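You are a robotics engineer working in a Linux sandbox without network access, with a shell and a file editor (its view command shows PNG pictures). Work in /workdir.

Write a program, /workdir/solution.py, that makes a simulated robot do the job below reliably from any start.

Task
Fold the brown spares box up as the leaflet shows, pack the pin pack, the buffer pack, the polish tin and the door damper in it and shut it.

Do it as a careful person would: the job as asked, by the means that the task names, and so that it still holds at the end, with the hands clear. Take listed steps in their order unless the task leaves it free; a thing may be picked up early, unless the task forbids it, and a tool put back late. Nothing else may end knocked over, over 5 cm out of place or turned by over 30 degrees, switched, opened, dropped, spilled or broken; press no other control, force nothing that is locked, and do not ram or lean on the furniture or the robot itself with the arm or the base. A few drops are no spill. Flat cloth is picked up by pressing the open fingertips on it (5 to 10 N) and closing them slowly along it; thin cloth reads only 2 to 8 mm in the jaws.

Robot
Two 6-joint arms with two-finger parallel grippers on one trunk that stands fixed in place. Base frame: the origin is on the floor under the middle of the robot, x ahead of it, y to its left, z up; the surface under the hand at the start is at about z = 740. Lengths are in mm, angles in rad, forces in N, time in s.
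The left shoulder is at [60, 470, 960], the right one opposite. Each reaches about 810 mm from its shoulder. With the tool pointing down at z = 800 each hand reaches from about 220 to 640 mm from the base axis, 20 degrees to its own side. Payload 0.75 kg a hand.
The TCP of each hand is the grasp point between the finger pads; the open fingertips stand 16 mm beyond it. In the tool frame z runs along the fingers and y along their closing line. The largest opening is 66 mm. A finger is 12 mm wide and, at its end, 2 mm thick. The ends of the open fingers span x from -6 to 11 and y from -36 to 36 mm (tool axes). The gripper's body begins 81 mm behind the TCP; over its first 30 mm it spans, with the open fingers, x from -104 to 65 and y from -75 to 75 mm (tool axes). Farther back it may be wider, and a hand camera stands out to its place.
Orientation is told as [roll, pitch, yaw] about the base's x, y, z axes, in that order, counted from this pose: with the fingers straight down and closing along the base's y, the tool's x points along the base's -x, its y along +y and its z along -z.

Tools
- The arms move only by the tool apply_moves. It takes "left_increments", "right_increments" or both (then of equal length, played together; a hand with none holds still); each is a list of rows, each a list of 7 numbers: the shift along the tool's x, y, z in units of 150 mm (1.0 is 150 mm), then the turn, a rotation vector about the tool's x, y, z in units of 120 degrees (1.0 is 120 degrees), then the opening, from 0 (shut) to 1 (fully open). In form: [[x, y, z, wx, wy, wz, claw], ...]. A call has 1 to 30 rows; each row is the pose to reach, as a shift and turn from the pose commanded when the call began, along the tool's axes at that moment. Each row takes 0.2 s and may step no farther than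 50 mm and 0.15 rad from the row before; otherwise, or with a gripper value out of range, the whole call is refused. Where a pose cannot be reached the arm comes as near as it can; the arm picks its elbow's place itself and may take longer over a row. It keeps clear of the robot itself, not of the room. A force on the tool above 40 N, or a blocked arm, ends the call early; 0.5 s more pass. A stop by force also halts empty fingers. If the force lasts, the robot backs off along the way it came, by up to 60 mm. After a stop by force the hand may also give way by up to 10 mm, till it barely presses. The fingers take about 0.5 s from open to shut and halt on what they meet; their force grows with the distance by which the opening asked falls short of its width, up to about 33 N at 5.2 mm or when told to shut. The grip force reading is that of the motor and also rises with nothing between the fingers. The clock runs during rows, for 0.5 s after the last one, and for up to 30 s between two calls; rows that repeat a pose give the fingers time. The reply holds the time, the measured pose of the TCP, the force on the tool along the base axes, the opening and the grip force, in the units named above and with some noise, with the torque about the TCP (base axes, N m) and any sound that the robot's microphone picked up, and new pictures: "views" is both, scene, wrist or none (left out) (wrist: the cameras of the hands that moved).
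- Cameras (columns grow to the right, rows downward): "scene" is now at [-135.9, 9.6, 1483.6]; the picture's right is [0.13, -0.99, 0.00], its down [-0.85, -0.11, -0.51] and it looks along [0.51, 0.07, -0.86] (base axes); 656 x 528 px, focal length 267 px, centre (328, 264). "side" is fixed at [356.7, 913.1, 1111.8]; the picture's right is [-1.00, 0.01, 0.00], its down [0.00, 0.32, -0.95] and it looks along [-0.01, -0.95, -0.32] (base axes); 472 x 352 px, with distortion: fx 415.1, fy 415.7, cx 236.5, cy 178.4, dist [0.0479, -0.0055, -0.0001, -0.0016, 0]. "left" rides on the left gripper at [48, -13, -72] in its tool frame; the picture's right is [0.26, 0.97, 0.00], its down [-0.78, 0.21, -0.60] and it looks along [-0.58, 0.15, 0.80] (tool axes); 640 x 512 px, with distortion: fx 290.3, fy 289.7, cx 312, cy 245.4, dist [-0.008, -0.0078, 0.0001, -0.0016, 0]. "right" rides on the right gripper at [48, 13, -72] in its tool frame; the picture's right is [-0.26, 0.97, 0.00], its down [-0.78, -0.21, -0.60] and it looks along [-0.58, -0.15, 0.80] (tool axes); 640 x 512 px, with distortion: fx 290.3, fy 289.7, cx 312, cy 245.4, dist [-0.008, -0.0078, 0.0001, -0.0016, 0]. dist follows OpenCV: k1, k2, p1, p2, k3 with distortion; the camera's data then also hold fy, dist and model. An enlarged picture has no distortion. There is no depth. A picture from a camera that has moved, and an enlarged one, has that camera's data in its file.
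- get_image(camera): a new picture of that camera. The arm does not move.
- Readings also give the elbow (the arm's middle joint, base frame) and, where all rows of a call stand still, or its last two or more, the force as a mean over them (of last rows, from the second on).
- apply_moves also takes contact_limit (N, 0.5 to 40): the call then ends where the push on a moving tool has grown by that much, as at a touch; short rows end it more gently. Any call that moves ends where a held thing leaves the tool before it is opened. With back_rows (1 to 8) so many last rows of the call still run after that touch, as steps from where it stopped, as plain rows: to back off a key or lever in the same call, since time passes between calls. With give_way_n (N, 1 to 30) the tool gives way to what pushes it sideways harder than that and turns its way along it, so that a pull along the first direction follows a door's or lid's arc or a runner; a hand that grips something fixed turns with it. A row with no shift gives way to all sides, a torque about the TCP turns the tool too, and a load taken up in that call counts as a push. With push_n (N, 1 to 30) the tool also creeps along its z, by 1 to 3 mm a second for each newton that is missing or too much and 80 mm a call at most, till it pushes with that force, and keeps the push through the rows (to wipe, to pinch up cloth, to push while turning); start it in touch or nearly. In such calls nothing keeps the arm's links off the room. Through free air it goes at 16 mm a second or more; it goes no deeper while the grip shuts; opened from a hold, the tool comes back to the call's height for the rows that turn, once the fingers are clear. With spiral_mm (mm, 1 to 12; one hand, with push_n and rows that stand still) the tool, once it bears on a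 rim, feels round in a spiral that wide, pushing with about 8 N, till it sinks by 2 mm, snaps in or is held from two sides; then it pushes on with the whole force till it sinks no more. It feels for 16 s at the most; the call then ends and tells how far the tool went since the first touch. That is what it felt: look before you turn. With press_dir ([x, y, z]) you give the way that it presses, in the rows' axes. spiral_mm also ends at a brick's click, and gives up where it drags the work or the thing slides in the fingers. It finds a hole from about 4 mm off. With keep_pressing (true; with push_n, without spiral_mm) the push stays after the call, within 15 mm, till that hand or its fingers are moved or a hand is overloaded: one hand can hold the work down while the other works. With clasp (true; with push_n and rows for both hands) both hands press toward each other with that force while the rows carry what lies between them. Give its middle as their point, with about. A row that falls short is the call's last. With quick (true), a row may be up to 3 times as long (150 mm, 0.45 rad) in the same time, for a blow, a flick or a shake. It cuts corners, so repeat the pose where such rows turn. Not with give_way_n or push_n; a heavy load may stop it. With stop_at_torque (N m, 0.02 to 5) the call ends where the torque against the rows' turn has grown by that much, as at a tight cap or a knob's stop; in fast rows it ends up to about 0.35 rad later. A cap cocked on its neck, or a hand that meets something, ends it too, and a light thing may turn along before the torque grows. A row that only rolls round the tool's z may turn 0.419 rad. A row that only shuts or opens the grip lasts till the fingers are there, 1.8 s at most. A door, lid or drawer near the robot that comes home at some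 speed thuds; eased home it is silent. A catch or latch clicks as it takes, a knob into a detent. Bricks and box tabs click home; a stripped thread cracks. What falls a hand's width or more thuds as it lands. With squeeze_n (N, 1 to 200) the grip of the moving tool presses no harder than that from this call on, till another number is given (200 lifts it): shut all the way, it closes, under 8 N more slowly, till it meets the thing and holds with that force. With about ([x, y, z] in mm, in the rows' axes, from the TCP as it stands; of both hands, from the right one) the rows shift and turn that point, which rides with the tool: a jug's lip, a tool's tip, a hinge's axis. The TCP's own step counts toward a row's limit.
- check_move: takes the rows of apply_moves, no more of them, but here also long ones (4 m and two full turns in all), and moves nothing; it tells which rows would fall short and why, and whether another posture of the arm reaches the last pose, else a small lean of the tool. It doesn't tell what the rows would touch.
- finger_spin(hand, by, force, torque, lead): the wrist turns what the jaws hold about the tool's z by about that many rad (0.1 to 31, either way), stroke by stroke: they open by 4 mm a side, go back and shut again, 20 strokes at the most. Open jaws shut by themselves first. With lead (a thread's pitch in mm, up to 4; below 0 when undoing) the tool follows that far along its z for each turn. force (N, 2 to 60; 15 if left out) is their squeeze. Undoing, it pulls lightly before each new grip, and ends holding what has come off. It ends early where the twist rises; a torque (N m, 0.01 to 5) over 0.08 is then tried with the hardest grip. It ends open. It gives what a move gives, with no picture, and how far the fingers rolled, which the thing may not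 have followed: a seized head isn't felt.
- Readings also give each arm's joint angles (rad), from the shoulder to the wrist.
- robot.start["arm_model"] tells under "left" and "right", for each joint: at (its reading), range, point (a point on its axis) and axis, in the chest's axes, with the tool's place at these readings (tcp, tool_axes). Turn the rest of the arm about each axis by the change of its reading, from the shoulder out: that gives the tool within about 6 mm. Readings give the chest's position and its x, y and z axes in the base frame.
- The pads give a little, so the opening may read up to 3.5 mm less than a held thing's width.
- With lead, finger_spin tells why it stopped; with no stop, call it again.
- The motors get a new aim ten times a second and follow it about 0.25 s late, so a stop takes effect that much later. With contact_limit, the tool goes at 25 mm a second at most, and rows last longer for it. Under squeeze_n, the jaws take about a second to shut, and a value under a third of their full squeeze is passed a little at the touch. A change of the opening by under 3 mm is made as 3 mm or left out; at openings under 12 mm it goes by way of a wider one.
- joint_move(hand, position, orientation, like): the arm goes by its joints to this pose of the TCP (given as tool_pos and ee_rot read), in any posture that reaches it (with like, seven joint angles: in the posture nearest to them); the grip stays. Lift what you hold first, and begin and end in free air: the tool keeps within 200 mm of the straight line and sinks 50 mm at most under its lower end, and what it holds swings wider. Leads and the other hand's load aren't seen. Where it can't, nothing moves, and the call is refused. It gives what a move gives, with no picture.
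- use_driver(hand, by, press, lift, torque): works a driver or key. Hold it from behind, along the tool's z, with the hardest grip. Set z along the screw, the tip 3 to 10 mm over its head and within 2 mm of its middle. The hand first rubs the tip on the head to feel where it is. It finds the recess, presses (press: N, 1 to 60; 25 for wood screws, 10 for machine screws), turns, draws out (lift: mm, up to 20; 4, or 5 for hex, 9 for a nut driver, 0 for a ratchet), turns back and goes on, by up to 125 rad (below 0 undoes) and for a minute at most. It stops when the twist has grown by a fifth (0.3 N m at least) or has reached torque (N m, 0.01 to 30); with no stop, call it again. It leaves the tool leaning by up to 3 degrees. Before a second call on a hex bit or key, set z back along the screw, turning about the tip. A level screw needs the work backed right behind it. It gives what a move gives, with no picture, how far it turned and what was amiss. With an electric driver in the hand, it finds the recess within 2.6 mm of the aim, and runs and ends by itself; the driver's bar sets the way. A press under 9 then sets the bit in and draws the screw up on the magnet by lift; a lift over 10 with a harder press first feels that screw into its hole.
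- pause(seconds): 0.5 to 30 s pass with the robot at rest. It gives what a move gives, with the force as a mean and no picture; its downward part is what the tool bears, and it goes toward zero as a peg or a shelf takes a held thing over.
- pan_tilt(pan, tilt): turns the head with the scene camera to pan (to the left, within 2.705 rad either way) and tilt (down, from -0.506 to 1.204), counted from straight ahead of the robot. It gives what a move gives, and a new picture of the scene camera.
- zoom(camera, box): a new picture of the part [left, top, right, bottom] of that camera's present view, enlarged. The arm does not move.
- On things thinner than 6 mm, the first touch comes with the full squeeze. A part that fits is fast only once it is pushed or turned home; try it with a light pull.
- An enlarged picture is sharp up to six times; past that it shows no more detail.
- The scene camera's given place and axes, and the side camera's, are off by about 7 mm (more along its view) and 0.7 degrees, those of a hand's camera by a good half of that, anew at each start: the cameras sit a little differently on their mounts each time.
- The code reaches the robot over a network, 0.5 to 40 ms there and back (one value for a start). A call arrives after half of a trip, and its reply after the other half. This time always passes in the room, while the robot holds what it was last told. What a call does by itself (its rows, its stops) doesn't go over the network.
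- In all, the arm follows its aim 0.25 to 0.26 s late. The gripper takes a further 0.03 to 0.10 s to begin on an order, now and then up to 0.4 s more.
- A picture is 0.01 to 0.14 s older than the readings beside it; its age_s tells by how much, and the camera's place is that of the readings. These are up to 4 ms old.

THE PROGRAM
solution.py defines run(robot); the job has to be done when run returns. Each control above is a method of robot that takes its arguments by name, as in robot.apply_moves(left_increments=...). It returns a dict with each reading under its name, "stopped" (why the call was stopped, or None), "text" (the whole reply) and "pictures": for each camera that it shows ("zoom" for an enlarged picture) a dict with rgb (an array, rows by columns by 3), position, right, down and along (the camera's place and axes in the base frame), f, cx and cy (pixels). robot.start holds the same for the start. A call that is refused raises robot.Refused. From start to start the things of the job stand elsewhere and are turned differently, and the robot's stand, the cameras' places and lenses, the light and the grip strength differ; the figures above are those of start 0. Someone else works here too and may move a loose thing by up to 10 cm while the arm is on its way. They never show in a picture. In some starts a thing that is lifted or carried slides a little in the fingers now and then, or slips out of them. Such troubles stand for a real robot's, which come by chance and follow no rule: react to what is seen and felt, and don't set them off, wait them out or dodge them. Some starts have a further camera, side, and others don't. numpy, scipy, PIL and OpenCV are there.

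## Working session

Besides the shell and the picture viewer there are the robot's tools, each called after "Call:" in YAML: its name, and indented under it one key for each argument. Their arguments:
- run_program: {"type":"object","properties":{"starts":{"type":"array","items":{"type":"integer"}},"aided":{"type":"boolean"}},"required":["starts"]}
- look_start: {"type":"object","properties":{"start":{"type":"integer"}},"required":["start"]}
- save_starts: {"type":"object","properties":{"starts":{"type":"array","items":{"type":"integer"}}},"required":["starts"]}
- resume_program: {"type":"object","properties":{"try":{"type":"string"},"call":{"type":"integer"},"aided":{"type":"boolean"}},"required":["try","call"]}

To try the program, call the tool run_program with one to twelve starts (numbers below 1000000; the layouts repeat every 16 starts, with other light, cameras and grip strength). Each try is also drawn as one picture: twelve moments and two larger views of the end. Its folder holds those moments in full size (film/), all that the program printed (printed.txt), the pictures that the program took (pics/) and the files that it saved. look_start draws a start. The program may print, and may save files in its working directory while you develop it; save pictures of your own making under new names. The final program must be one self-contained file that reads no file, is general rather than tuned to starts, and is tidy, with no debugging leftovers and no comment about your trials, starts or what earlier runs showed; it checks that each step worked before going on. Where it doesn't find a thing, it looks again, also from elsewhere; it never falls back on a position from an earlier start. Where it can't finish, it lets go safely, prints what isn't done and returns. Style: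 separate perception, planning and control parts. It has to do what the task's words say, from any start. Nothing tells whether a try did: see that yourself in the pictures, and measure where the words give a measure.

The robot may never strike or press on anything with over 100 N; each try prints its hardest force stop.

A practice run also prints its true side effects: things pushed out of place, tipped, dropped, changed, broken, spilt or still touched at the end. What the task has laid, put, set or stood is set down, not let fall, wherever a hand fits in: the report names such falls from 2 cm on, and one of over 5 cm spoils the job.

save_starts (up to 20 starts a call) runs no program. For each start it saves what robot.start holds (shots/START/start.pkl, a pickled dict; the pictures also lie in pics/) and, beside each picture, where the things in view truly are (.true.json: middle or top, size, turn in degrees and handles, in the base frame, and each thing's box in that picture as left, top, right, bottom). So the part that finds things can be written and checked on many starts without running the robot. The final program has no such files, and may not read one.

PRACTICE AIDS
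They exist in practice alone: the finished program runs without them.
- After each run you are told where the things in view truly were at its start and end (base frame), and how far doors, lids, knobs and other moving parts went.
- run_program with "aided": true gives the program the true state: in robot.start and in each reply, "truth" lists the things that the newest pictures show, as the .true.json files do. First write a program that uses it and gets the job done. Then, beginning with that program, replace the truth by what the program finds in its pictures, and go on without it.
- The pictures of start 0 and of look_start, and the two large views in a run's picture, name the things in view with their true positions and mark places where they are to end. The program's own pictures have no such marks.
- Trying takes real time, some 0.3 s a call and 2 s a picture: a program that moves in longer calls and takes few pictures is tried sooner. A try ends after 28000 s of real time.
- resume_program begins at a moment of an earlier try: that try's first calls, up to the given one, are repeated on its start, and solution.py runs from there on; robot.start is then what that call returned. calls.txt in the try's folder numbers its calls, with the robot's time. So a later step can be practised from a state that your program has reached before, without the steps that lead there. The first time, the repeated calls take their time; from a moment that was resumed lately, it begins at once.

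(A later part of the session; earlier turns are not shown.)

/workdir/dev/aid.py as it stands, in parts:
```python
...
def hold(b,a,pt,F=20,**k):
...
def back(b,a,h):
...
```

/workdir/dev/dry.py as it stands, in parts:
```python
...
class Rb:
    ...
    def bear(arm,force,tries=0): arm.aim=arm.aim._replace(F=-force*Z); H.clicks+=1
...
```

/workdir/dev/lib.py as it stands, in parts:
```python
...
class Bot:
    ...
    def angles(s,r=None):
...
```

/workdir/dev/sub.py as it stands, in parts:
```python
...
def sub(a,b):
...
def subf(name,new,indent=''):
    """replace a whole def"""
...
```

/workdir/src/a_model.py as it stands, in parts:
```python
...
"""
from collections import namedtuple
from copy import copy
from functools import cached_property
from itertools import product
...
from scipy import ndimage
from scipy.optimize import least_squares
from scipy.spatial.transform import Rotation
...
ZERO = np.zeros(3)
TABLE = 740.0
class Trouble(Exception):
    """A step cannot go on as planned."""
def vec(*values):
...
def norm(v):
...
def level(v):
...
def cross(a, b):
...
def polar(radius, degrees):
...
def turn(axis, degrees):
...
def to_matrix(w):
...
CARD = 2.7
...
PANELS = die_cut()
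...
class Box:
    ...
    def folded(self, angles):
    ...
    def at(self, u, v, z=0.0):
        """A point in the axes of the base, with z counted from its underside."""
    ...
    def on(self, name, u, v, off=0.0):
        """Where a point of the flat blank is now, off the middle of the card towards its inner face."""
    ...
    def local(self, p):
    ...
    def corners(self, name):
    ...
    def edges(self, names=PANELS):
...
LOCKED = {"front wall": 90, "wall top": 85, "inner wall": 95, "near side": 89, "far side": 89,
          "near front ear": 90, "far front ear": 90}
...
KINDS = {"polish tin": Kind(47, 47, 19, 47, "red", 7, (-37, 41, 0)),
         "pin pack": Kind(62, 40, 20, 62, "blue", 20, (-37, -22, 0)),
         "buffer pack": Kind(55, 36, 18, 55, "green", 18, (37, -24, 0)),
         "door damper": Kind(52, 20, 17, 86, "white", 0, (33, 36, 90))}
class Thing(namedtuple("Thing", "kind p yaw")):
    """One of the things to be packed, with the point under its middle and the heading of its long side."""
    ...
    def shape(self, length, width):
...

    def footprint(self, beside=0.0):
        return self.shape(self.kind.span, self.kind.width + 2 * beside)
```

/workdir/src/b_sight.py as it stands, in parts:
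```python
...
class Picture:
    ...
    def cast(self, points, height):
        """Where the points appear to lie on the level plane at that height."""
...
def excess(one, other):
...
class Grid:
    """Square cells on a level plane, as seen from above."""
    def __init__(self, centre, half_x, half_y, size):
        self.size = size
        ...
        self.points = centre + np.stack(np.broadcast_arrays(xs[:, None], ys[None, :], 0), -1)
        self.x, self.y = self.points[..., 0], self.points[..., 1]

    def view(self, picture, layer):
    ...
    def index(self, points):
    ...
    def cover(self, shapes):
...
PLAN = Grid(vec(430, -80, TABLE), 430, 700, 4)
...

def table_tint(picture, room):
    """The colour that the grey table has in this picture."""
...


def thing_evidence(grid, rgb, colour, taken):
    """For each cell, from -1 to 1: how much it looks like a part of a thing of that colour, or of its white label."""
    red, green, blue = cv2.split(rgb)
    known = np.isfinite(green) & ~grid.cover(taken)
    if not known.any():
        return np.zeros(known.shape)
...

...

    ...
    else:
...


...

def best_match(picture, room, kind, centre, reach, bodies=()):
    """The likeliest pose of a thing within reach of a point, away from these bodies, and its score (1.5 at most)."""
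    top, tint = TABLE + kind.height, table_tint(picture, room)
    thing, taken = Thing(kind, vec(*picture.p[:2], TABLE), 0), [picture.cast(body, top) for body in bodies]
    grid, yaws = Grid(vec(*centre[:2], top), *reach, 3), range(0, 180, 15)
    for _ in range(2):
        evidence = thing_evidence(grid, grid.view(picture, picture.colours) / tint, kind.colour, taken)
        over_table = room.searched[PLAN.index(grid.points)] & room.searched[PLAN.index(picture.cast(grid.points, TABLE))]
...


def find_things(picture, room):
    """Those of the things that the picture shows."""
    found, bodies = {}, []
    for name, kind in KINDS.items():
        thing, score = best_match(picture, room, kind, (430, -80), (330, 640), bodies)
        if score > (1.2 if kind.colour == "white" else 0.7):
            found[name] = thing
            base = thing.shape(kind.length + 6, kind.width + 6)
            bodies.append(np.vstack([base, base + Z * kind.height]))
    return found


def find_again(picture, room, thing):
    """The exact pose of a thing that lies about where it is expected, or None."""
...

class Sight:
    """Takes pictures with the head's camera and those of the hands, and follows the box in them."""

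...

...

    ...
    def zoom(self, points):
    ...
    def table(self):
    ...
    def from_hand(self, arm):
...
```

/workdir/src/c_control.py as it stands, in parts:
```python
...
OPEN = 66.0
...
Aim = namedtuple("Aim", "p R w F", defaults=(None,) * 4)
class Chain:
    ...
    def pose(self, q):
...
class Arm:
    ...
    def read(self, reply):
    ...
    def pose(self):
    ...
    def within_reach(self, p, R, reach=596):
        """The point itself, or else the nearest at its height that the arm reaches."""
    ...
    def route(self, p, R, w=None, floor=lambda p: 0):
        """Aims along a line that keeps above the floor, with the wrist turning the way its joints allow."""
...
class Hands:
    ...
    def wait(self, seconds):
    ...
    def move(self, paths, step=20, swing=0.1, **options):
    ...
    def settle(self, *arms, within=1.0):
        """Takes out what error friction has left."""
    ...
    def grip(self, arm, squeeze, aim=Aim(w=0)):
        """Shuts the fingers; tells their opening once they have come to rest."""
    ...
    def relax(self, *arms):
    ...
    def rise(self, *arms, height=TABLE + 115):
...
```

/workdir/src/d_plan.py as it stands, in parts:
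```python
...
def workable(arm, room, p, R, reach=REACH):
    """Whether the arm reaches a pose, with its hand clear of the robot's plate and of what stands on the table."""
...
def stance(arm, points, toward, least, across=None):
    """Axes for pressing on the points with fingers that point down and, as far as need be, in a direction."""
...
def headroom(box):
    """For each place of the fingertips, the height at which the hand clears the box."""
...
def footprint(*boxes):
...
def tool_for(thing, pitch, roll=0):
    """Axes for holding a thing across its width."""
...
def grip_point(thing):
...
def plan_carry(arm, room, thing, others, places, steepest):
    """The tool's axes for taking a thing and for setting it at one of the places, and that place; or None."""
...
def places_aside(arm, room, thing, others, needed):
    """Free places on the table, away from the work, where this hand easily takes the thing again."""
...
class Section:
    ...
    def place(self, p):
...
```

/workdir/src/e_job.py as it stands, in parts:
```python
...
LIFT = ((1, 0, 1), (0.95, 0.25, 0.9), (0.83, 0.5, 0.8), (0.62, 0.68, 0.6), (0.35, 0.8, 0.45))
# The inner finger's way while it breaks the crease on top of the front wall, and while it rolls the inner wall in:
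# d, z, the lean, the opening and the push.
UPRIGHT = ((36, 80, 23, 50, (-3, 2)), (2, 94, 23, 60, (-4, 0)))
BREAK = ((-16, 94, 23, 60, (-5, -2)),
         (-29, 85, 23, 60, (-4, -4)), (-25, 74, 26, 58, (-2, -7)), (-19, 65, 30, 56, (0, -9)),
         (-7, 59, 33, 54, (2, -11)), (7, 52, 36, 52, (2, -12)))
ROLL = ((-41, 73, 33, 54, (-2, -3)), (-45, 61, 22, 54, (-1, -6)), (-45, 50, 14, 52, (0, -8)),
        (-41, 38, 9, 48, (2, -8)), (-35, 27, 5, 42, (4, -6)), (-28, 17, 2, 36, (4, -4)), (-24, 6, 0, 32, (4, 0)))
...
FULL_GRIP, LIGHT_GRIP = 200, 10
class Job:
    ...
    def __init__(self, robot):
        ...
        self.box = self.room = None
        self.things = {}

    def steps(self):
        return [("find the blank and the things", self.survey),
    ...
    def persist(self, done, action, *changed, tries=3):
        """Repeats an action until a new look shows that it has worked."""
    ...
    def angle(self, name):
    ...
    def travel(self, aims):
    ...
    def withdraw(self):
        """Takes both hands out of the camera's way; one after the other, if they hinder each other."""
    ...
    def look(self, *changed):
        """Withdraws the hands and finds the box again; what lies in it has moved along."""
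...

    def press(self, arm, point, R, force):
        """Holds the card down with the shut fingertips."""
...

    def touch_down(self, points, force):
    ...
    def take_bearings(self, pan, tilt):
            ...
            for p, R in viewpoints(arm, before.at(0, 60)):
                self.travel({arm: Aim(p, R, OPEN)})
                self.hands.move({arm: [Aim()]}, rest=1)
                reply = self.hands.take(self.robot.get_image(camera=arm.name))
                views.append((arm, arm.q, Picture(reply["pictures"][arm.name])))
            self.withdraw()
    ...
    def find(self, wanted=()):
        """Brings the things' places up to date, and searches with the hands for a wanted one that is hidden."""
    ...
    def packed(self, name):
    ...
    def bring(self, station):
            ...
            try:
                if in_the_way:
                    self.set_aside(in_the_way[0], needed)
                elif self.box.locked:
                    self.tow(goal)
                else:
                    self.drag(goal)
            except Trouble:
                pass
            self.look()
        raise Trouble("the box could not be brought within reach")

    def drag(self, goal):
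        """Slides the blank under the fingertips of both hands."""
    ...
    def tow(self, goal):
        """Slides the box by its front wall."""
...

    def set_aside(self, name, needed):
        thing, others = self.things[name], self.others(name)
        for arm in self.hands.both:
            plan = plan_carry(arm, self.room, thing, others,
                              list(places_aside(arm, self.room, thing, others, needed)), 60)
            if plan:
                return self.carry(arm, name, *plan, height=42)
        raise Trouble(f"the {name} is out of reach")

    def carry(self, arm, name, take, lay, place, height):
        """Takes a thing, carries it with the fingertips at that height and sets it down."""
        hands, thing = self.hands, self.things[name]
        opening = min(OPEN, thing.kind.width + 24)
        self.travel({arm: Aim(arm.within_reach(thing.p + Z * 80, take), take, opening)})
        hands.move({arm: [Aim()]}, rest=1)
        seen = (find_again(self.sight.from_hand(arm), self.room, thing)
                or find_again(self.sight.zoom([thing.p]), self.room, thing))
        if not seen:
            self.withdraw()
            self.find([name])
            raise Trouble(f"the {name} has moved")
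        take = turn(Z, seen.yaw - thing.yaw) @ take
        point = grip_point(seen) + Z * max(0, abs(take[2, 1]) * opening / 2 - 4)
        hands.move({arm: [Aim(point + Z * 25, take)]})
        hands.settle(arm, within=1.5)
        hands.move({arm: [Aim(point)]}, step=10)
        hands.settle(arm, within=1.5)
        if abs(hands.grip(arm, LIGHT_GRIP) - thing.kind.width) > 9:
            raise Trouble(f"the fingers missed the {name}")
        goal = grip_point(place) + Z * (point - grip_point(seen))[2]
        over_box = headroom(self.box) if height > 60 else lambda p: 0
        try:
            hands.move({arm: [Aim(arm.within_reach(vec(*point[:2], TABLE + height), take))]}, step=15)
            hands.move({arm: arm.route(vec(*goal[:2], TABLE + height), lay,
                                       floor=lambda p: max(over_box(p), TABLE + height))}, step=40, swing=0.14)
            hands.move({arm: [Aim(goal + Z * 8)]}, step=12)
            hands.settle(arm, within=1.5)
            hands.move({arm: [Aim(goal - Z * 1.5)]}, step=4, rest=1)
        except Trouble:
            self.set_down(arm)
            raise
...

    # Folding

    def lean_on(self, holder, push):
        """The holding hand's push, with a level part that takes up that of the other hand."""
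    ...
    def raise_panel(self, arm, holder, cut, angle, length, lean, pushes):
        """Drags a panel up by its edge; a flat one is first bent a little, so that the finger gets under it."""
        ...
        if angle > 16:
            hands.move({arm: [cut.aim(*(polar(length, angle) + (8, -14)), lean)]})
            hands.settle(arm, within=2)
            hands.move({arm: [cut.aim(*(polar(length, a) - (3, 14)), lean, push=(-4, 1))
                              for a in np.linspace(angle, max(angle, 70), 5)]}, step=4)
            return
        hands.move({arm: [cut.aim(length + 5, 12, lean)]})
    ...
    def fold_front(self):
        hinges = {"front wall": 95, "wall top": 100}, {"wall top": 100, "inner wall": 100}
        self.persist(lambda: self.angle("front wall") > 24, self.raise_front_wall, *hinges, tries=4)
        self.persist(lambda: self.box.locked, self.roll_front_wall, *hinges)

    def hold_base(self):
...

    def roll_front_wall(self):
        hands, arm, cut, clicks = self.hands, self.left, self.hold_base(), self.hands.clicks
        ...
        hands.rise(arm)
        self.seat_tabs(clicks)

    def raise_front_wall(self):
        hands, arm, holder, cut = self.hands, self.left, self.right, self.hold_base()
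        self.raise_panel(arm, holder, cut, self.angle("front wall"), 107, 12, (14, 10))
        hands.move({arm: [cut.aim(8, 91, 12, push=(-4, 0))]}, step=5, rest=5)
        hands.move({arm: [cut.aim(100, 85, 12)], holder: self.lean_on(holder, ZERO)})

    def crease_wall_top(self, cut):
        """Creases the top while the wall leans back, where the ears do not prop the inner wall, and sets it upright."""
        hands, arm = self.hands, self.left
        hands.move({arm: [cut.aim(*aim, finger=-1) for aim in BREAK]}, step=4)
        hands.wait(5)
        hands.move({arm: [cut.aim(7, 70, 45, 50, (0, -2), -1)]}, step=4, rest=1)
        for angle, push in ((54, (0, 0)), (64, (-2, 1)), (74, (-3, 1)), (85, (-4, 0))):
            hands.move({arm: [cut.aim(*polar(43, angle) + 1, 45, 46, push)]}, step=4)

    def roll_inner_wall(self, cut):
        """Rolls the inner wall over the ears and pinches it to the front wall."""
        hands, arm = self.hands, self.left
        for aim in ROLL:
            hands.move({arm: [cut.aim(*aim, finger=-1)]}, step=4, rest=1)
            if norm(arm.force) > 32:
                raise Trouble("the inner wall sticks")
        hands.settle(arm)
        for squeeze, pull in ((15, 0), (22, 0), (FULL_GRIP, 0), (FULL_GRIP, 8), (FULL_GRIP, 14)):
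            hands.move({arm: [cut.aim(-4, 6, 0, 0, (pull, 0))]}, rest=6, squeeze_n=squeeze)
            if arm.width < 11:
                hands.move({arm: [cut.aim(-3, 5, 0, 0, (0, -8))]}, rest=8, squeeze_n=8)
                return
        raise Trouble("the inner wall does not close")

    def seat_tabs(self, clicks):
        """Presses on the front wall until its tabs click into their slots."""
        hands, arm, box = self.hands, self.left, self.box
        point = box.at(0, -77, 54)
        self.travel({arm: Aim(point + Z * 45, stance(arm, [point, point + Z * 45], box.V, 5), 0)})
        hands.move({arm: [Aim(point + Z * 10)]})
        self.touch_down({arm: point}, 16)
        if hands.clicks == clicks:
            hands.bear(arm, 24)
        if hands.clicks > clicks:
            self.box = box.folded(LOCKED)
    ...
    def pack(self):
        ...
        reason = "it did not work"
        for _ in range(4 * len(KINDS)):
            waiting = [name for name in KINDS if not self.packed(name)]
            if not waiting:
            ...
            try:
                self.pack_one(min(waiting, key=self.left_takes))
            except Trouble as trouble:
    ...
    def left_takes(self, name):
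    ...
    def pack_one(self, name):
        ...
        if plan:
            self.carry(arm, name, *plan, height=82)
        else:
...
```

```bash
cd /workdir && sed -n '/^def workable/,/^def station_goal/p;/^def viewpoints/,/^def grip_point/p' src/d_plan.py | grep -v '^$'; grep -n "^def \|^class " src/d_plan.py | tr '\n' ' '; sed -n '/def within_reach/,/def route/p' src/c_control.py | grep -v '^$' | head -60
```

```text
def workable(arm, room, p, R, reach=REACH):
    """Whether the arm reaches a pose, with its hand clear of the robot's plate and of what stands on the table."""
    hull = p + HAND @ R.T
    if not arm.reaches(p, R, reach) or np.any((hull[:, 0] < PLATE_EDGE) & (hull[:, 2] < PLATE_TOP)):
        return False
    if room and room.to_standing[PLAN.index(hull - np.outer(hull[:, 2] - TABLE, X / 4))].min() < 6:
        return False
    q = arm.posture(p, R)
    return bool(np.all((q > arm.chain.limits[0] + 0.15) & (q < arm.chain.limits[1] - 0.06)))
def least_tilt(arm, points, axes, least=0):
    """The least tilt at which the tool, turned as axes(tilt) tells, reaches all the points."""
    for tilt in range(least, 50):
        if all(arm.reaches(p, axes(tilt)) for p in points):
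            return tilt
    raise Trouble(f"the {arm.name} hand does not reach the card")
def stance(arm, points, toward, least, across=None):
    """Axes for pressing on the points with fingers that point down and, as far as need be, in a direction."""
    outward = max((p - arm.shoulder for p in points), key=norm)
    for share, tilt in product((0, 0.2, 0.4, 0.7, 1), range(least, 46)):
        heading = level(toward * (1 - share) + level(outward) * share)
        R = frame(heading * tan(tilt) - Z, cross(Z, heading) if across is None else across)
        if all(arm.reaches(p, R) for p in points):
            return R
    raise Trouble(f"the {arm.name} hand does not reach the card")
def headroom(box):
    """For each place of the fingertips, the height at which the hand clears the box."""
    points = box.edges()[0]
    def floor(p):
        apart = np.linalg.norm(points[:, :2] - p[:2], axis=1)
        return np.max(points[:, 2] + np.interp(apart, (55, 130, 180), (22, -60, -300)))
    return floor
def viewpoints(arm, target):
def viewpoints(arm, target):
    """Poses from which a hand's camera sees the target at many turns and tilts of the wrist."""
    """Poses from which a hand's camera sees the target at many turns and tilts of the wrist."""
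    ahead = level(target - arm.shoulder)
    ahead = level(target - arm.shoulder)
    sight, camera = unit(vec(-0.5, 0.15 * arm.side, 0.85)), vec(48, -13 * arm.side, -72) - TIP
    sight, camera = unit(vec(-0.5, 0.15 * arm.side, 0.85)), vec(48, -13 * arm.side, -72) - TIP
    for roll, tilt, lean, distance in ((-130, 35, 0, 240), (-90, 10, -15, 240), (-60, 30, 25, 300),
    for roll, tilt, lean, distance in ((-130, 35, 0, 240), (-90, 10, -15, 240), (-60, 30, 25, 300),
                                       (-20, -10, -20, 230), (20, -10, 20, 330), (60, 30, -25, 300),
                                       (-20, -10, -20, 230), (20, -10, 20, 330), (60, 30, -25, 300),
                                       (90, 10, 15, 240), (130, 35, 0, 240)):
                                       (90, 10, 15, 240), (130, 35, 0, 240)):
        R = turn(cross(ahead, Z), tilt) @ turn(ahead, lean) @ turn(Z, roll) @ frame(-Z, cross(Z, ahead))
        R = turn(cross(ahead, Z), tilt) @ turn(ahead, lean) @ turn(Z, roll) @ frame(-Z, cross(Z, ahead))
        p = np.clip(target - R @ (sight * distance + camera), (270, -900, TABLE + 110), (430, 900, 1200))
        p = np.clip(target - R @ (sight * distance + camera), (270, -900, TABLE + 110), (430, 900, 1200))
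        inward = level(vec(330, 235 * arm.side, 0) - p)
        inward = level(vec(330, 235 * arm.side, 0) - p)
        for shift in range(0, 400, 10):
        for shift in range(0, 400, 10):
            if workable(arm, None, p + inward * shift, R, 575):
            if workable(arm, None, p + inward * shift, R, 575):
                yield p + inward * shift, R
                yield p + inward * shift, R
                break
                break
def lookouts(arm, room):
def lookouts(arm, room):
    """Poses from which a hand's camera searches its half of the table."""
    """Poses from which a hand's camera searches its half of the table."""
    for y, roll in product((330, 130), (60, 150, -120)):
    for y, roll in product((330, 130), (60, 150, -120)):
        p, R = vec(345, y * arm.side, TABLE + 200), turn(Z, roll * -arm.side) @ DOWN
        p, R = vec(345, y * arm.side, TABLE + 200), turn(Z, roll * -arm.side) @ DOWN
        if workable(arm, room, p, R):
        if workable(arm, room, p, R):
            yield p, R
            yield p, R
def station_goal(box, room, station):
def station_goal(box, room, station):
    """Where to bring the box for a step, or None if it lies well."""
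    model = box.placed(0, station.y, 180)
    points = [*model.edges()[0][::3], *(model.at(-station.room, station.v + v) for v in range(-100, 101, 20))]
    most = min(station.most, *(room.depth(y) - x - 6 for x, y, _ in points))
    least = min(most - 6, max(station.least, room.edge + station.support))
    if least - 4 < box.p[0] < most + 4 and abs(box.p[1] - station.y) < 16 and abs(wrap(box.yaw - 180)) < 3.5:
        return None
    return box.placed(min(max(station.best, least + 4), most - 3), station.y, 180)
def between(box, goal, share):
    return box.placed(*(box.p + (goal.p - box.p) * share)[:2], box.yaw + wrap(goal.yaw - box.yaw) * share)
def footprint(*boxes):
    return PLAN.cover([box.corners(name) for box in boxes for name in PANELS])
def needed_area(box, goal):
    """The cells that the box sweeps on its way to the goal, and those that the fingers need round it there."""
    swept = footprint(*[between(box, goal, share) for share in np.linspace(0, 1, 12)])
    return (PLAN.distance(swept & ~footprint(box)) < 12) | (PLAN.distance(footprint(goal)) < 28)
def drag_spots(arm, room, box, goal):
    """Where this hand can press on the flat parts of the blank to drag it, the best first."""
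    for v, u in sorted(product((-155, -110, -30) if arm.side > 0 else (175, 250, 107), (0, -65, 65)),
                       key=lambda spot: abs(spot[1])):
        points = [end.at(u, v, CARD / 2) for end in (box, goal)]
        farthest = max(points, key=lambda p: norm(p - arm.shoulder))
        for toward in (level(farthest - arm.shoulder), -Y * arm.side):
            try:
                R = stance(arm, [*points, *(p + 60 * Z for p in points)], toward, 5)
            except Trouble:
                continue
            if all(p[0] > room.edge + 12 and workable(arm, room, p, R) and arm.posture(p, R)[4] > 0.25 for p in points):
                yield (u, v), R
def plan_drag(arms, room, box, goal):
    """As much of the way as can be done in one go, with each hand's spot and axes."""
    most = min(1, 25 / max(abs(wrap(goal.yaw - box.yaw)), 1))
    for needed, share in product((2, 1), (most, most / 2, most / 4)):
        stage = between(box, goal, share)
        spots = {arm: spot for arm in arms if (spot := next(drag_spots(arm, room, box, stage), None))}
        if len(spots) >= needed:
            return stage, spots
    raise Trouble("the blank is out of reach")
def gap(one, other):
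    """The distance between two convex shapes on the table, below 0 where they overlap."""
    directions = np.array([polar(1, angle) for angle in range(0, 360, 5)]).T
    return np.max((one[:, :2] @ directions).min(0) - (other[:, :2] @ directions).max(0))
def tool_for(thing, pitch, roll=0):
    """Axes for holding a thing across its width."""
    return turn(Z, thing.yaw) @ turn(Y, pitch) @ turn(X, roll) @ DOWN
def grip_point(thing):
26:def workable(arm, room, p, R, reach=REACH): 37:def least_tilt(arm, points, axes, least=0): 45:def stance(arm, points, toward, least, across=None): 56:def headroom(box): 67:def viewpoints(arm, target): 83:def lookouts(arm, room): 91:def station_goal(box, room, station): 102:def between(box, goal, share): 106:def footprint(*boxes): 110:def needed_area(box, goal): 116:def drag_spots(arm, room, box, goal): 131:def plan_drag(arms, room, box, goal): 142:def gap(one, other): 148:def tool_for(thing, pitch, roll=0): 153:def grip_point(thing): 157:def askew(thing, other): 161:def grasps(arm, room, thing, others): 177:def plan_carry(arm, room, thing, others, places, steepest): 191:def places_aside(arm, room, thing, others, needed): 202:def lies_inside(box, thing): 208:def places_inside(box, thing, others): 218:class Section:     def within_reach(self, p, R, reach=596):
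        """The point itself, or else the nearest at its height that the arm reaches."""
        wrist = self.to_wrist(p, R)
        return p - level(wrist) * max(0, norm(wrist[:2]) - np.sqrt(max(reach ** 2 - wrist[2] ** 2, 0)))
    def joints(self, p, R, seed):
        q, miss = self.chain.solve(p, R, seed + self.offset)
        if miss > 1 or q[2] < 0:
            raise Trouble(f"a pose is out of the {self.name} arm's reach")
        return q - self.offset
    def posture(self, p, R):
        """The joint angles for a pose, with the elbow up and the forearm not turned over."""
        options = []
        for roll in (0, 2, -2):
            q, miss = self.chain.solve(p, R, vec(0.7, 0.33, 1.72, 0, 0.89, roll))
            q[5] = (q[5] + np.pi) % (2 * np.pi) - np.pi
            options.append((miss + abs(q[3]) + 10 * (q[2] < 0), q - self.offset))
        return min(options, key=lambda option: option[0])[1]
    def strain(self, q, F):
        """How far the commands must lie beyond the joints to push with the force F."""
        return self.chain.jacobian(q + self.offset)[2][:3].T @ F / 1000 / STIFFNESS
    def plan(self, aims, step, swing):
        """Joint commands and openings that lead through the aims in spite of friction."""
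        last, rows = self.aim, []
        q = self.joints(last.p, last.R, self.q)
        reached = q if last.F.any() else self.q
        base = self.sent - self.strain(q, last.F)
        for aim in aims:
            aim = Aim(*[old if new is None else new for old, new in zip(last, aim)])
            w = to_vector(last.R.T @ aim.R)
            n = int(np.ceil(max(norm(aim.p - last.p) / step, norm(w) / swing, norm(aim.F - last.F) / 5, 0.01)))
            for f in np.arange(1, n + 1) / n:
                q = self.joints(last.p + f * (aim.p - last.p), last.R @ to_matrix(f * w), q)
                change = q - reached
                moves = np.abs(change) > vec(1, 1, 1.5, 3, 3, 4) / 1000
                low, high = self.chain.slack(q)
                new = np.where(moves, q + np.where(change > 0, high, low), base)
                strain = self.strain(q, last.F + f * (aim.F - last.F))
                if moves[1] and abs(new[1] - base[1] - change[1]) > 0.015:
                    # The shoulder turns back: its slack is taken up in a row of its own.
                    base[1] = new[1] - change[1]
                    rows.append((base + strain, rows[-1][1] if rows else last.w))
                base, reached = new, np.where(moves, q, reached)
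                rows.append((base + strain, last.w + f * (aim.w - last.w)))
            last = aim
        self.aim = last
        return rows
    def route(self, p, R, w=None, floor=lambda p: 0):
```

```bash
cd /workdir && cp -r src src_071 && PYTHONPATH=dev python3 - <<'EOF'
from sub import *
# ---- panels: always start low
sub('''            hands.move({arm: [cut.aim(*(polar(length, angle) + (8, -14)), lean)]})
            hands.settle(arm, within=2)
            hands.move({arm: [cut.aim(*(polar(length, a) - (3, 14)), lean, push=(-4, 1))
                              for a in np.linspace(angle, max(angle, 70), 5)]}, step=4)
''','''            # From the head, a panel that is raised by a little can look like one that is raised by much.
            hands.move({arm: [cut.aim(*(polar(length, 18) + (10, -13)), lean)]})
            hands.settle(arm, within=2)
            hands.move({arm: [cut.aim(*(polar(length, a) - (3, 13)), lean, push=(-4, 1))
                              for a in (18, 31, 44, 57, 70)]}, step=4)
''')
# ---- front wall
sub('''# The inner finger's way while it breaks the crease on top of the front wall, and while it rolls the inner wall in:
# d, z, the lean, the opening and the push.
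UPRIGHT = ((36, 80, 23, 50, (-3, 2)), (2, 94, 23, 60, (-4, 0)))
BREAK = ((-16, 94, 23, 60, (-5, -2)),
         (-29, 85, 23, 60, (-4, -4)), (-25, 74, 26, 58, (-2, -7)), (-19, 65, 30, 56, (0, -9)),
         (-7, 59, 33, 54, (2, -11)), (7, 52, 36, 52, (2, -12)))
''','''# The inner finger's way while it sets the front wall upright, bends its top over and rolls the inner wall in:
# d, z, the lean, the opening and the push.
UPRIGHT = ((36, 80, 23, 50, (-3, 2)), (2, 94, 23, 60, (-4, 0)))
BEND = ((-16, 95, 23, 60, (-5, -2)), (-30, 87, 26, 58, (-4, -3)))
''')
sub('''{"wall top": 100, "inner wall": 100}''','''{"wall top": 100, "inner wall": 110}''')
sub('''self.persist(lambda: self.box.locked, self.roll_front_wall, *hinges)''','''self.persist(lambda: self.box.locked, self.roll_front_wall, *hinges, tries=4)''')
s=open('src/e_job.py').read()
a=s.index('    def roll_front_wall(self):'); b=s.index('    def seat_tabs(self, clicks):')
s=s[:a]+'''    def raise_front_wall(self):
        hands, arm, holder, cut = self.hands, self.left, self.right, self.hold_base()
        self.raise_panel(arm, holder, cut, self.angle("front wall"), 107, 12, (14, 10))
        hands.move({arm: [cut.aim(8, 91, 12, push=(-4, 0))]}, step=5, rest=5)
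        hands.move({arm: [cut.aim(100, 85, 12)], holder: self.lean_on(holder, ZERO)})

    def roll_front_wall(self):
        hands, arm, cut, clicks = self.hands, self.left, self.hold_base(), self.hands.clicks
        rolled = self.angle("wall top") + self.angle("inner wall")
        if rolled > 50 and self.angle("front wall") + rolled > 130:
            self.straddle_front_wall(cut)
        else:
            self.bend_wall_top(cut)
        try:
            self.roll_inner_wall(cut)
            self.ease_tabs_in(cut)
        finally:
            hands.relax(arm)
            hands.move({arm: [Aim(w=OPEN)]}, rest=2)
            hands.move({arm: [Aim(arm.aim.p + Z * 10)]}, squeeze_n=FULL_GRIP)
        hands.rise(arm)
        if hands.clicks == clicks:
            self.press_wall_top()
        if hands.clicks > clicks:
            self.box = self.box.folded(LOCKED)

    def bend_wall_top(self, cut):
        """Pushes the inner wall's edge until the front wall meets the ears and its top bends over them."""
        hands, arm = self.hands, self.left
        d, z = cut.place(self.box.on("inner wall", 0, -188.5))
        self.travel({arm: cut.aim(d + 22, 125, 23, 30, finger=-1)})
        hands.move({arm: [cut.aim(d + 22, z - 24, 23, 30, finger=-1)]})
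        hands.settle(arm, within=2)
        hands.move({arm: [cut.aim(d - 10, z - 12, 23, 40, (-2, 2), -1),
                          *(cut.aim(*aim, finger=-1) for aim in UPRIGHT)]}, step=6)
        hands.move({arm: [cut.aim(*aim, finger=-1) for aim in BEND]}, step=4)

    def straddle_front_wall(self, cut):
        """Sets a wall that is partly rolled upright with the outer finger, with the inner one above it."""
        hands, arm = self.hands, self.left
        first = min(self.angle("front wall"), 85) - 15
        self.travel({arm: cut.aim(polar(46, first)[0] + 8, 110, 45, 54)})
        hands.move({arm: [cut.aim(*polar(46, first) + (8, 0), 45, 54)]})
        hands.settle(arm, within=2)
        hands.move({arm: [cut.aim(*polar(43, angle) + 1, 45, 50, (-3, 1)) for angle in np.linspace(first, 85, 4)]},
                   step=4)

    def roll_inner_wall(self, cut):
        """Rolls the inner wall over the ears and pinches it to the front wall."""
        hands, arm = self.hands, self.left
        for aim in ROLL:
            hands.move({arm: [cut.aim(*aim, finger=-1)]}, step=4, rest=1)
            if norm(arm.force) > 32:
                raise Trouble("the inner wall sticks")
        hands.settle(arm)
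        for squeeze, pull in ((15, 0), (22, 0), (FULL_GRIP, 0), (FULL_GRIP, 8), (FULL_GRIP, 14)):
            hands.move({arm: [cut.aim(-4, 6, 0, 0, (pull, 0))]}, rest=6, squeeze_n=squeeze)
            if arm.width < 11:
                return
        raise Trouble("the inner wall does not close")

    def ease_tabs_in(self, cut):
        """The pinch takes the tabs past their slots; it is let off by degrees, so that they drop in on the way back."""
        clicks = self.hands.clicks
        for squeeze in (10, 7, 5, 3):
            self.hands.move({self.left: [cut.aim(-3, 5, 0, 0, (0, -8))]}, rest=6, squeeze_n=squeeze)
            if self.hands.clicks > clicks:
                return

'''+s[b:]
open('src/e_job.py','w').write(s)
subf('seat_tabs','''    def press_wall_top(self):
        """Presses on the front wall until its tabs click into their slots."""
        hands, arm, clicks = self.hands, self.left, self.hands.clicks
        point = self.box.at(0, -77, 54)
        self.travel({arm: Aim(point + Z * 45, stance(arm, [point, point + Z * 45], self.box.V, 5), 0)})
        hands.move({arm: [Aim(point + Z * 10)]})
        self.touch_down({arm: point}, 16)
        if hands.clicks == clicks:
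            hands.bear(arm, 24)
''','    ')
EOF
grep -n "PRE\|seat_tabs\|crease_wall_top" src/*.py dev/dry.py dev/tail.py
```

```text
dev/dry.py:5:PRE=1
dev/tail.py:120:PRE = int(os.getcwd().split('start')[-1]) in ()
```

```bash
cd /workdir && sed -i '/^PRE/d' dev/dry.py dev/tail.py && PYTHONPATH=dev python3 - <<'EOF'
from sub import *
sub('''        if hands.clicks == clicks:
            self.press_wall_top()
        if hands.clicks > clicks:
            self.box = self.box.folded(LOCKED)
''','''        self.seat_tabs(clicks)
''')
subf('press_wall_top','''    def seat_tabs(self, clicks):
        """Presses on the front wall until its tabs are home in their slots; their click tells that they hold."""
        hands, arm, box = self.hands, self.left, self.box
        point = box.at(0, -77, 54)
        self.travel({arm: Aim(point + Z * 45, stance(arm, [point, point + Z * 45], box.V, 5), 0)})
        hands.move({arm: [Aim(point + Z * 10)]})
        self.touch_down({arm: point}, 16)
        if hands.clicks == clicks:
            hands.bear(arm, 24)
        if hands.clicks > clicks:
            self.box = box.folded(LOCKED)
''','    ')

# ---- things: model
sub('''    def footprint(self, beside=0.0):
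        return self.shape(self.kind.span, self.kind.width + 2 * beside)
''','''    def footprint(self):
        return self.shape(self.kind.span, self.kind.width)

    def body(self, margin=0.0):
        base = self.shape(self.kind.length + margin, self.kind.width + margin)
        return np.vstack([base, base + Z * self.kind.height])


class Tumbled(namedtuple("Tumbled", "kind p R")):
    """A thing that may lie anyhow, with its middle and the axes of its length, width and height."""

    def body(self):
        return self.p + (Thing(self.kind, -Z * self.kind.height / 2, 0).body()) @ self.R.T

    @property
    def flat(self):
        return self.body()[:, 2].max() < TABLE + self.kind.height + 12

    def seen_from_above(self):
        return Thing(self.kind, vec(*self.p[:2], TABLE), np.degrees(np.arctan2(self.R[1, 0], self.R[0, 0])))
''')
# ---- perception
subf('table_tint','''def true_colours(picture, room, grid):
    """The colours of the cells, without the cast that the grey table has in this picture."""
    rgb = PLAN.view(picture, picture.colours)[room.searched]
    grey = rgb[np.abs(excess(rgb[:, 0], rgb[:, 2])) < 0.15]
    tint = np.median(grey / grey.mean(1, keepdims=True).clip(1), 0) if len(grey) else 1
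    return grid.view(picture, picture.colours) / tint
''')
sub('''def thing_evidence(grid, rgb, colour, taken):''','''def thing_evidence(picture, room, grid, colour, bodies):''')
sub('''    red, green, blue = cv2.split(rgb)
    known = np.isfinite(green) & ~grid.cover(taken)
''','''    red, green, blue = cv2.split(true_colours(picture, room, grid))
    known = np.isfinite(green) & ~grid.cover([picture.cast(body, grid.points[0, 0, 2]) for body in bodies])
''')
sub('''    top, tint = TABLE + kind.height, table_tint(picture, room)
    thing, taken = Thing(kind, vec(*picture.p[:2], TABLE), 0), [picture.cast(body, top) for body in bodies]
    grid, yaws = Grid(vec(*centre[:2], top), *reach, 3), range(0, 180, 15)
''','''    thing = Thing(kind, vec(*picture.p[:2], TABLE), 0)
    grid, yaws = Grid(vec(*centre[:2], TABLE + kind.height), *reach, 3), range(0, 180, 15)
''')
sub('''thing_evidence(grid, grid.view(picture, picture.colours) / tint, kind.colour, taken)''','''thing_evidence(picture, room, grid, kind.colour, bodies)''')
sub('''    found, bodies = {}, []
    for name, kind in KINDS.items():
        thing, score = best_match(picture, room, kind, (430, -80), (330, 640), bodies)
        if score > (1.2 if kind.colour == "white" else 0.7):
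            found[name] = thing
            base = thing.shape(kind.length + 6, kind.width + 6)
            bodies.append(np.vstack([base, base + Z * kind.height]))
    return found
''','''    found = {}
    for name, kind in KINDS.items():
        thing, score = best_match(picture, room, kind, (430, -80), (330, 640), found.values())
        if score > (1.2 if kind.colour == "white" else 0.7):
            found[name] = thing
    return found
''')
sub('''def best_match(picture, room, kind, centre, reach, bodies=()):
    """The likeliest pose of a thing within reach of a point, away from these bodies, and its score (1.5 at most)."""''','''def best_match(picture, room, kind, centre, reach, others=()):
    """The likeliest pose of a thing that lies flat within reach of a point, and its score, which is 1.5 at most."""''')
sub('''thing_evidence(picture, room, grid, kind.colour, bodies)
''','''thing_evidence(picture, room, grid, kind.colour, others)
''')
sub('''def thing_evidence(picture, room, grid, colour, bodies):''','''def thing_evidence(picture, room, grid, colour, others):''')
sub('''~grid.cover([picture.cast(body, grid.points[0, 0, 2]) for body in bodies])''','''~grid.cover([picture.cast(other.body(6), grid.z) for other in others])''')
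sub('''        self.x, self.y = self.points[..., 0], self.points[..., 1]
''','''        self.x, self.y, self.z = self.points[..., 0], self.points[..., 1], centre[2]
''')
sub('''class Sight:
''','''def fit_tumbled(pictures, room, box, kind, near, others):
    """The pose of a thing that lies anyhow near a point, from what it covers in several pictures; or None."""
    grid, views = Grid(near, 120, 120, 2), []
    for picture in pictures:
        evidence = thing_evidence(picture, room, grid, kind.colour, others)
        walls = grid.cover([picture.cast(box.corners(name), grid.z) for name in PANELS if box.angles[name] > 60])
        views.append((picture, np.where(walls, np.maximum(evidence, -0.3), evidence)))
    coloured = kind._replace(height=kind.band or kind.height)

    def posed(x):
        return Tumbled(coloured, near + x[:3], to_matrix(x[3:]))

    def misfit(x):
        body = posed(x).body()
        return -sum(evidence[grid.cover([picture.cast(body, grid.z)])].sum() for picture, evidence in views)

    fit = differential_evolution(misfit, [(-50, 50)] * 2 + [(-20, 35)] + [(-1.6, 1.6)] * 3,
                                 popsize=12, maxiter=120, tol=0.003, seed=0, polish=False)
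    return posed(fit.x)._replace(kind=kind) if -fit.fun * grid.size ** 2 > 900 else None


class Sight:
''')
sub("from scipy.optimize import least_squares","from scipy.optimize import differential_evolution, least_squares")

# ---- planning
sub('''def lies_inside(box, thing):''','''def closer_views(arm, room, near):
    """Poses from which a hand's camera sees what lies near a point from several sides."""
    for shift in (-70, 0, 70):
        point = near + Z * 100 + cross(Z, level(near - arm.shoulder)) * shift
        R = stance(arm, [point], level(near - arm.shoulder), 0)
        if workable(arm, room, point, R, 592):
            yield point, R


def tumbled_grasp(arm, box, tumbled):
    """The tool's axes for taking a thing from above, and its size across them; the thinner way, if there is room."""
    kind, p, R = tumbled
    points = box.edges()[0]
    walls = points[points[:, 2] > max(p[2] - 10, TABLE + 20)]

    def cost(option):
        axis, size = option
        fingers = np.array([p + axis * (size / 2 + 10) * side for side in (1, -1)])
        apart = np.linalg.norm((walls[:, None] - fingers)[..., :2], axis=2).min(initial=16)
        return 80 * abs(axis[2]) + 2 * (16 - apart) + size / 4

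    across = level(cross(Z, R[:, 2]) + 1e-6 * X) if kind.length == kind.width else R[:, 1]
    axis, size = min((R[:, 2], kind.height), (across, kind.width), key=cost)
    ahead = level(p - arm.shoulder)
    return stance(arm, [p, p + Z * 75], ahead, 0, level(axis) * np.copysign(1, axis @ cross(Z, ahead))), size


def lies_inside(box, thing):''')

# ---- job
s=open('src/e_job.py').read()
a=s.index('    def set_aside(self, name, needed):'); b=s.index('    # Folding')
s=s[:a]+'''    def set_aside(self, name, needed):
        thing, others = self.things[name], self.others(name)
        for arm in self.hands.both:
            plan = plan_carry(arm, self.room, thing, others,
                              list(places_aside(arm, self.room, thing, others, needed)), 60)
            if plan:
                return self.carry(arm, name, *plan)
        raise Trouble(f"the {name} is out of reach")

    def carry(self, arm, name, take, lay, place):
        """Takes a thing that lies flat and sets it down at a place."""
        hands, thing = self.hands, self.things[name]
        opening = min(OPEN, thing.kind.width + 24)
        self.travel({arm: Aim(arm.within_reach(thing.p + Z * 80, take), take, opening)})
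        hands.move({arm: [Aim()]}, rest=1)
        seen = (find_again(self.sight.from_hand(arm), self.room, thing)
                or find_again(self.sight.zoom([thing.p]), self.room, thing))
        if not seen:
            self.withdraw()
            self.find([name])
            if norm(self.things[name].p - thing.p) < 10:
                self.recover(name, thing.p)
            raise Trouble(f"the {name} has moved")
        take = turn(Z, seen.yaw - thing.yaw) @ take
        depth = Z * (GRIP_HEIGHT + max(0, abs(take[2, 1]) * opening / 2 - 4))
        self.take_hold(arm, name, seen.p + depth + Z * CARD * self.packed(name), take, thing.kind.width)
        try:
            self.convey(arm, thing.kind, place.p + depth, lay, depth[2])
        except Trouble:
            self.fallen.add(name)
            self.recover(name, self.set_down(arm))
            raise
        hands.move({arm: [Aim(w=min(OPEN, arm.width + 10))]}, rest=3)
        self.things[name] = place
        self.fallen.discard(name)
        hands.rise(arm, height=TABLE + 85)

    def take_hold(self, arm, name, point, R, size):
        hands = self.hands
        hands.move({arm: [Aim(point + Z * 25, R)]})
        hands.settle(arm, within=1.5)
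        hands.move({arm: [Aim(point)]}, step=10)
        hands.settle(arm, within=1.5)
        if abs(hands.grip(arm, LIGHT_GRIP) - size) > 9:
            raise Trouble(f"the fingers missed the {name}")

    def convey(self, arm, kind, goal, R, depth):
        """Carries what reaches so deep below the fingertips, no higher than need be, and rests it at the goal."""
        hands, box, over_box = self.hands, self.box, headroom(self.box)

        def floor(p):
            return max(over_box(p) - GRIP_HEIGHT, TABLE + 34) + depth

        def raised(p):
            return vec(*p[:2], floor(p))

        u, v, _ = box.local(goal)
        from_front = box.locked and max(abs(u), abs(v)) < 80 and box.local(arm.aim.p)[1] < -110
        hands.move({arm: [Aim(arm.within_reach(raised(arm.aim.p), arm.aim.R))]}, step=15)
        way = arm.route(raised(box.at(u, -135) if from_front else goal), R, floor=floor)
        if from_front:
            # Straight over the front wall and down behind it, so that it passes over nothing that is packed.
            behind = min(v, kind.length / 2 - 60)
            way += [Aim(raised(box.at(u, behind))), Aim(box.at(u, min(v, behind + 15), 34 + depth)),
                    Aim(box.at(u, v, 34 + depth))]
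        hands.move({arm: way}, step=40, swing=0.14)
        hands.move({arm: [Aim(goal + Z * 8)]}, step=12)
        hands.settle(arm, within=1.5)
        hands.move({arm: [Aim(goal - Z * 1.5)]}, step=4, rest=1)

    def set_down(self, arm):
        """Lowers what is still held onto whatever is beneath; tells where that is."""
        p = arm.pose()[0]
        self.hands.wait(1)
        if arm.width > 10:
            with suppress(Trouble):
                self.hands.move({arm: [Aim(vec(*p[:2], TABLE + GRIP_HEIGHT))]}, step=8, contact_limit=12)
        return p

    def recover(self, name, near):
        """Finds a thing that has fallen near a point and, if it stands or leans, lays it flat on the table."""
        for _ in range(4):
            self.look()
            tumbled = self.inspect(name, near)
            self.things[name] = tumbled.seen_from_above()
            if tumbled.flat:
                return
            with suppress(Trouble):
                self.lay_flat(name, tumbled)
            near = self.things[name].p
        raise Trouble(f"the {name} cannot be laid flat")

    def inspect(self, name, near):
        """How a thing lies, from the head and from several sides."""
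        sight, kind, others = self.sight, KINDS[name], self.others(name)
        for reach in (80, 80, 400):
            guess, score = best_match(sight.table(), self.room, kind, near, (reach, reach), others)
            spot = vec(*(guess.p if score > 0.45 else near)[:2], TABLE + 25)
            arm = self.left if spot[1] > -60 else self.right
            pictures = [sight.zoom([spot - 70, spot + 70])]
            for p, R in closer_views(arm, self.room, spot):
                pictures.append(self.view_from(arm, p, R))
            self.withdraw()
            tumbled = fit_tumbled(pictures, self.room, self.box, kind, spot, others)
            if tumbled:
                return tumbled
        raise Trouble(f"the {name} is not to be seen")

    def lay_flat(self, name, tumbled):
        """Takes a thing that stands or leans to a free place; if it stays standing there, a finger tips it over."""
        hands, room, heights = self.hands, self.room, tumbled.body()[:, 2]
        arm = self.left if tumbled.p[1] > -60 else self.right
        place = next(places_aside(arm, room, self.things[name], self.others(name), footprint(self.box)), None)
        if not place:
            raise Trouble(f"there is no room for the {name}")
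        take, size = tumbled_grasp(arm, self.box, tumbled)
        point, lay = tumbled.p - Z * 5, tool_for(place, 0)
        self.travel({arm: Aim(vec(*point[:2], TABLE + 110), take, min(OPEN, size + 26))})
        self.take_hold(arm, name, point, take, size)
        depth = max(point[2] - heights.min(), GRIP_HEIGHT)
        try:
            self.convey(arm, tumbled.kind, place.p + Z * depth, lay, depth)
        except Trouble:
            self.things[name] = place._replace(p=self.set_down(arm))
            raise
        self.things[name] = place
        hands.move({arm: [Aim(w=OPEN)]}, rest=3)
        if size == tumbled.kind.height:
            side = max(lay[:, 1], -lay[:, 1], key=lambda side: room.to_rim[PLAN.index(place.p + side * 70)])
            top = place.p + Z * max(0.75 * np.ptp(heights), 27)
            hands.move({arm: [Aim(top), Aim(top + side * 55)]}, step=8)

'''+s[b:]
open('src/e_job.py','w').write(s)
sub('''        self.things = {}

''','''        self.things, self.fallen = {}, set()

''')
sub("from collections import namedtuple\n","from collections import namedtuple\nfrom contextlib import suppress\n")
sub('''    def press(self, arm, point, R, force):''','''    def view_from(self, arm, p, R, w=OPEN):
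        self.travel({arm: Aim(p, R, w)})
        self.hands.move({arm: [Aim()]}, rest=1)
        return self.sight.from_hand(arm)

    def press(self, arm, point, R, force):''')
sub('''                self.travel({arm: Aim(p, R, OPEN)})
                self.hands.move({arm: [Aim()]}, rest=1)
                seen = find_things(self.sight.from_hand(arm), self.room) | seen
''','''                seen = find_things(self.view_from(arm, p, R), self.room) | seen
''')
sub('''        self.travel({arm: Aim(arm.within_reach(thing.p + Z * 80, take), take, opening)})
        hands.move({arm: [Aim()]}, rest=1)
        seen = (find_again(self.sight.from_hand(arm), self.room, thing)
                or find_again(self.sight.zoom([thing.p]), self.room, thing))
''','''        picture = self.view_from(arm, arm.within_reach(thing.p + Z * 80, take), take, opening)
        seen = find_again(picture, self.room, thing) or find_again(self.sight.zoom([thing.p]), self.room, thing)
''')
sub('''            pictures = [sight.zoom([spot - 70, spot + 70])]
            for p, R in closer_views(arm, self.room, spot):
                pictures.append(self.view_from(arm, p, R))
''','''            pictures = [sight.zoom([spot - 70, spot + 70]),
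                        *(self.view_from(arm, p, R) for p, R in closer_views(arm, self.room, spot))]
''')
sub('''def grip_point(thing):
    return thing.p + Z * 7.5
''','''def grip_point(thing):
    return thing.p + Z * GRIP_HEIGHT
''')
sub('''            waiting = [name for name in KINDS if not self.packed(name)]''','''            waiting = [name for name in KINDS if name in self.fallen or not self.packed(name)]''')
sub('''self.pack_one(min(waiting, key=self.left_takes))''','''self.pack_one(min(waiting, key=lambda name: (not self.packed(name), self.left_takes(name),
                                                             -KINDS[name].place[1])))''')
sub('''self.carry(arm, name, *plan, height=82)''','''self.carry(arm, name, *plan)''')
sub("for _ in range(4 * len(KINDS)):","for _ in range(3 * len(KINDS)):")
sub('''            try:
                if in_the_way:
                    self.set_aside(in_the_way[0], needed)
                elif self.box.locked:
                    self.tow(goal)
                else:
                    self.drag(goal)
            except Trouble:
                pass
''','''            with suppress(Trouble):
                if in_the_way:
                    self.set_aside(in_the_way[0], needed)
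                elif self.box.locked:
                    self.tow(goal)
                else:
                    self.drag(goal)
''')
EOF
sed -n 1,25p src/d_plan.py; grep -n "footprint(" src/*.py | grep -v "footprint()" | cut -c1-140
```

```text
# ---------------------------------------------------------------- planning

# The robot's own plate, and the outermost points of a hand in its axes, counted from the fingertips.
PLATE_EDGE, PLATE_TOP = 178, 845
HAND = np.array([(x, y * s, z - back) for s in (1, -1) for back in (0, 45) for x, y, z in
                 ((-106, 30, -112), (63, 25, -97), (25, 75, -97), (-25, 75, -97))], float)

# Where the base is to lie for a step: its y, its best, least and greatest x, how far the table must reach in
# towards the robot from its middle, and how far out a hand needs room beside which v.
Station = namedtuple("Station", "y best least most support room v")
STATIONS = {"far side": Station(-65, 350, 320, 378, 58, 187, 0),
            "near side": Station(-65, 402, 393, 470, 162, 0, 0),
            "near ears": Station(-65, 398, 385, 470, 58, 0, 0),
            "far ears": Station(-65, 388, 330, 412, 58, 190, 0),
            "walls": Station(-65, 390, 330, 425, 58, 0, 0),
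            "left packs": Station(40, 365, 335, 385, 58, 0, 0),
            "right packs": Station(-65, 390, 335, 430, 58, 0, 0),
            "flap": Station(125, 385, 368, 400, 58, 0, 0),
            "far wing": Station(125, 385, 335, 400, 58, 174, 225),
            "near wing": Station(125, 385, 368, 460, 150, 0, 0),
            "lid": Station(45, 385, 340, 400, 58, 0, 0)}


src/a_model.py:246:    def footprint(self):
src/d_plan.py:106:def footprint(*boxes):
src/d_plan.py:112:    swept = footprint(*[between(box, goal, share) for share in np.linspace(0, 1, 12)])
src/d_plan.py:113:    return (PLAN.distance(swept & ~footprint(box)) < 12) | (PLAN.distance(footprint(goal)) < 28)
src/e_job.py:338:        place = next(places_aside(arm, room, self.things[name], self.others(name), footprint(self.box)), None)
```

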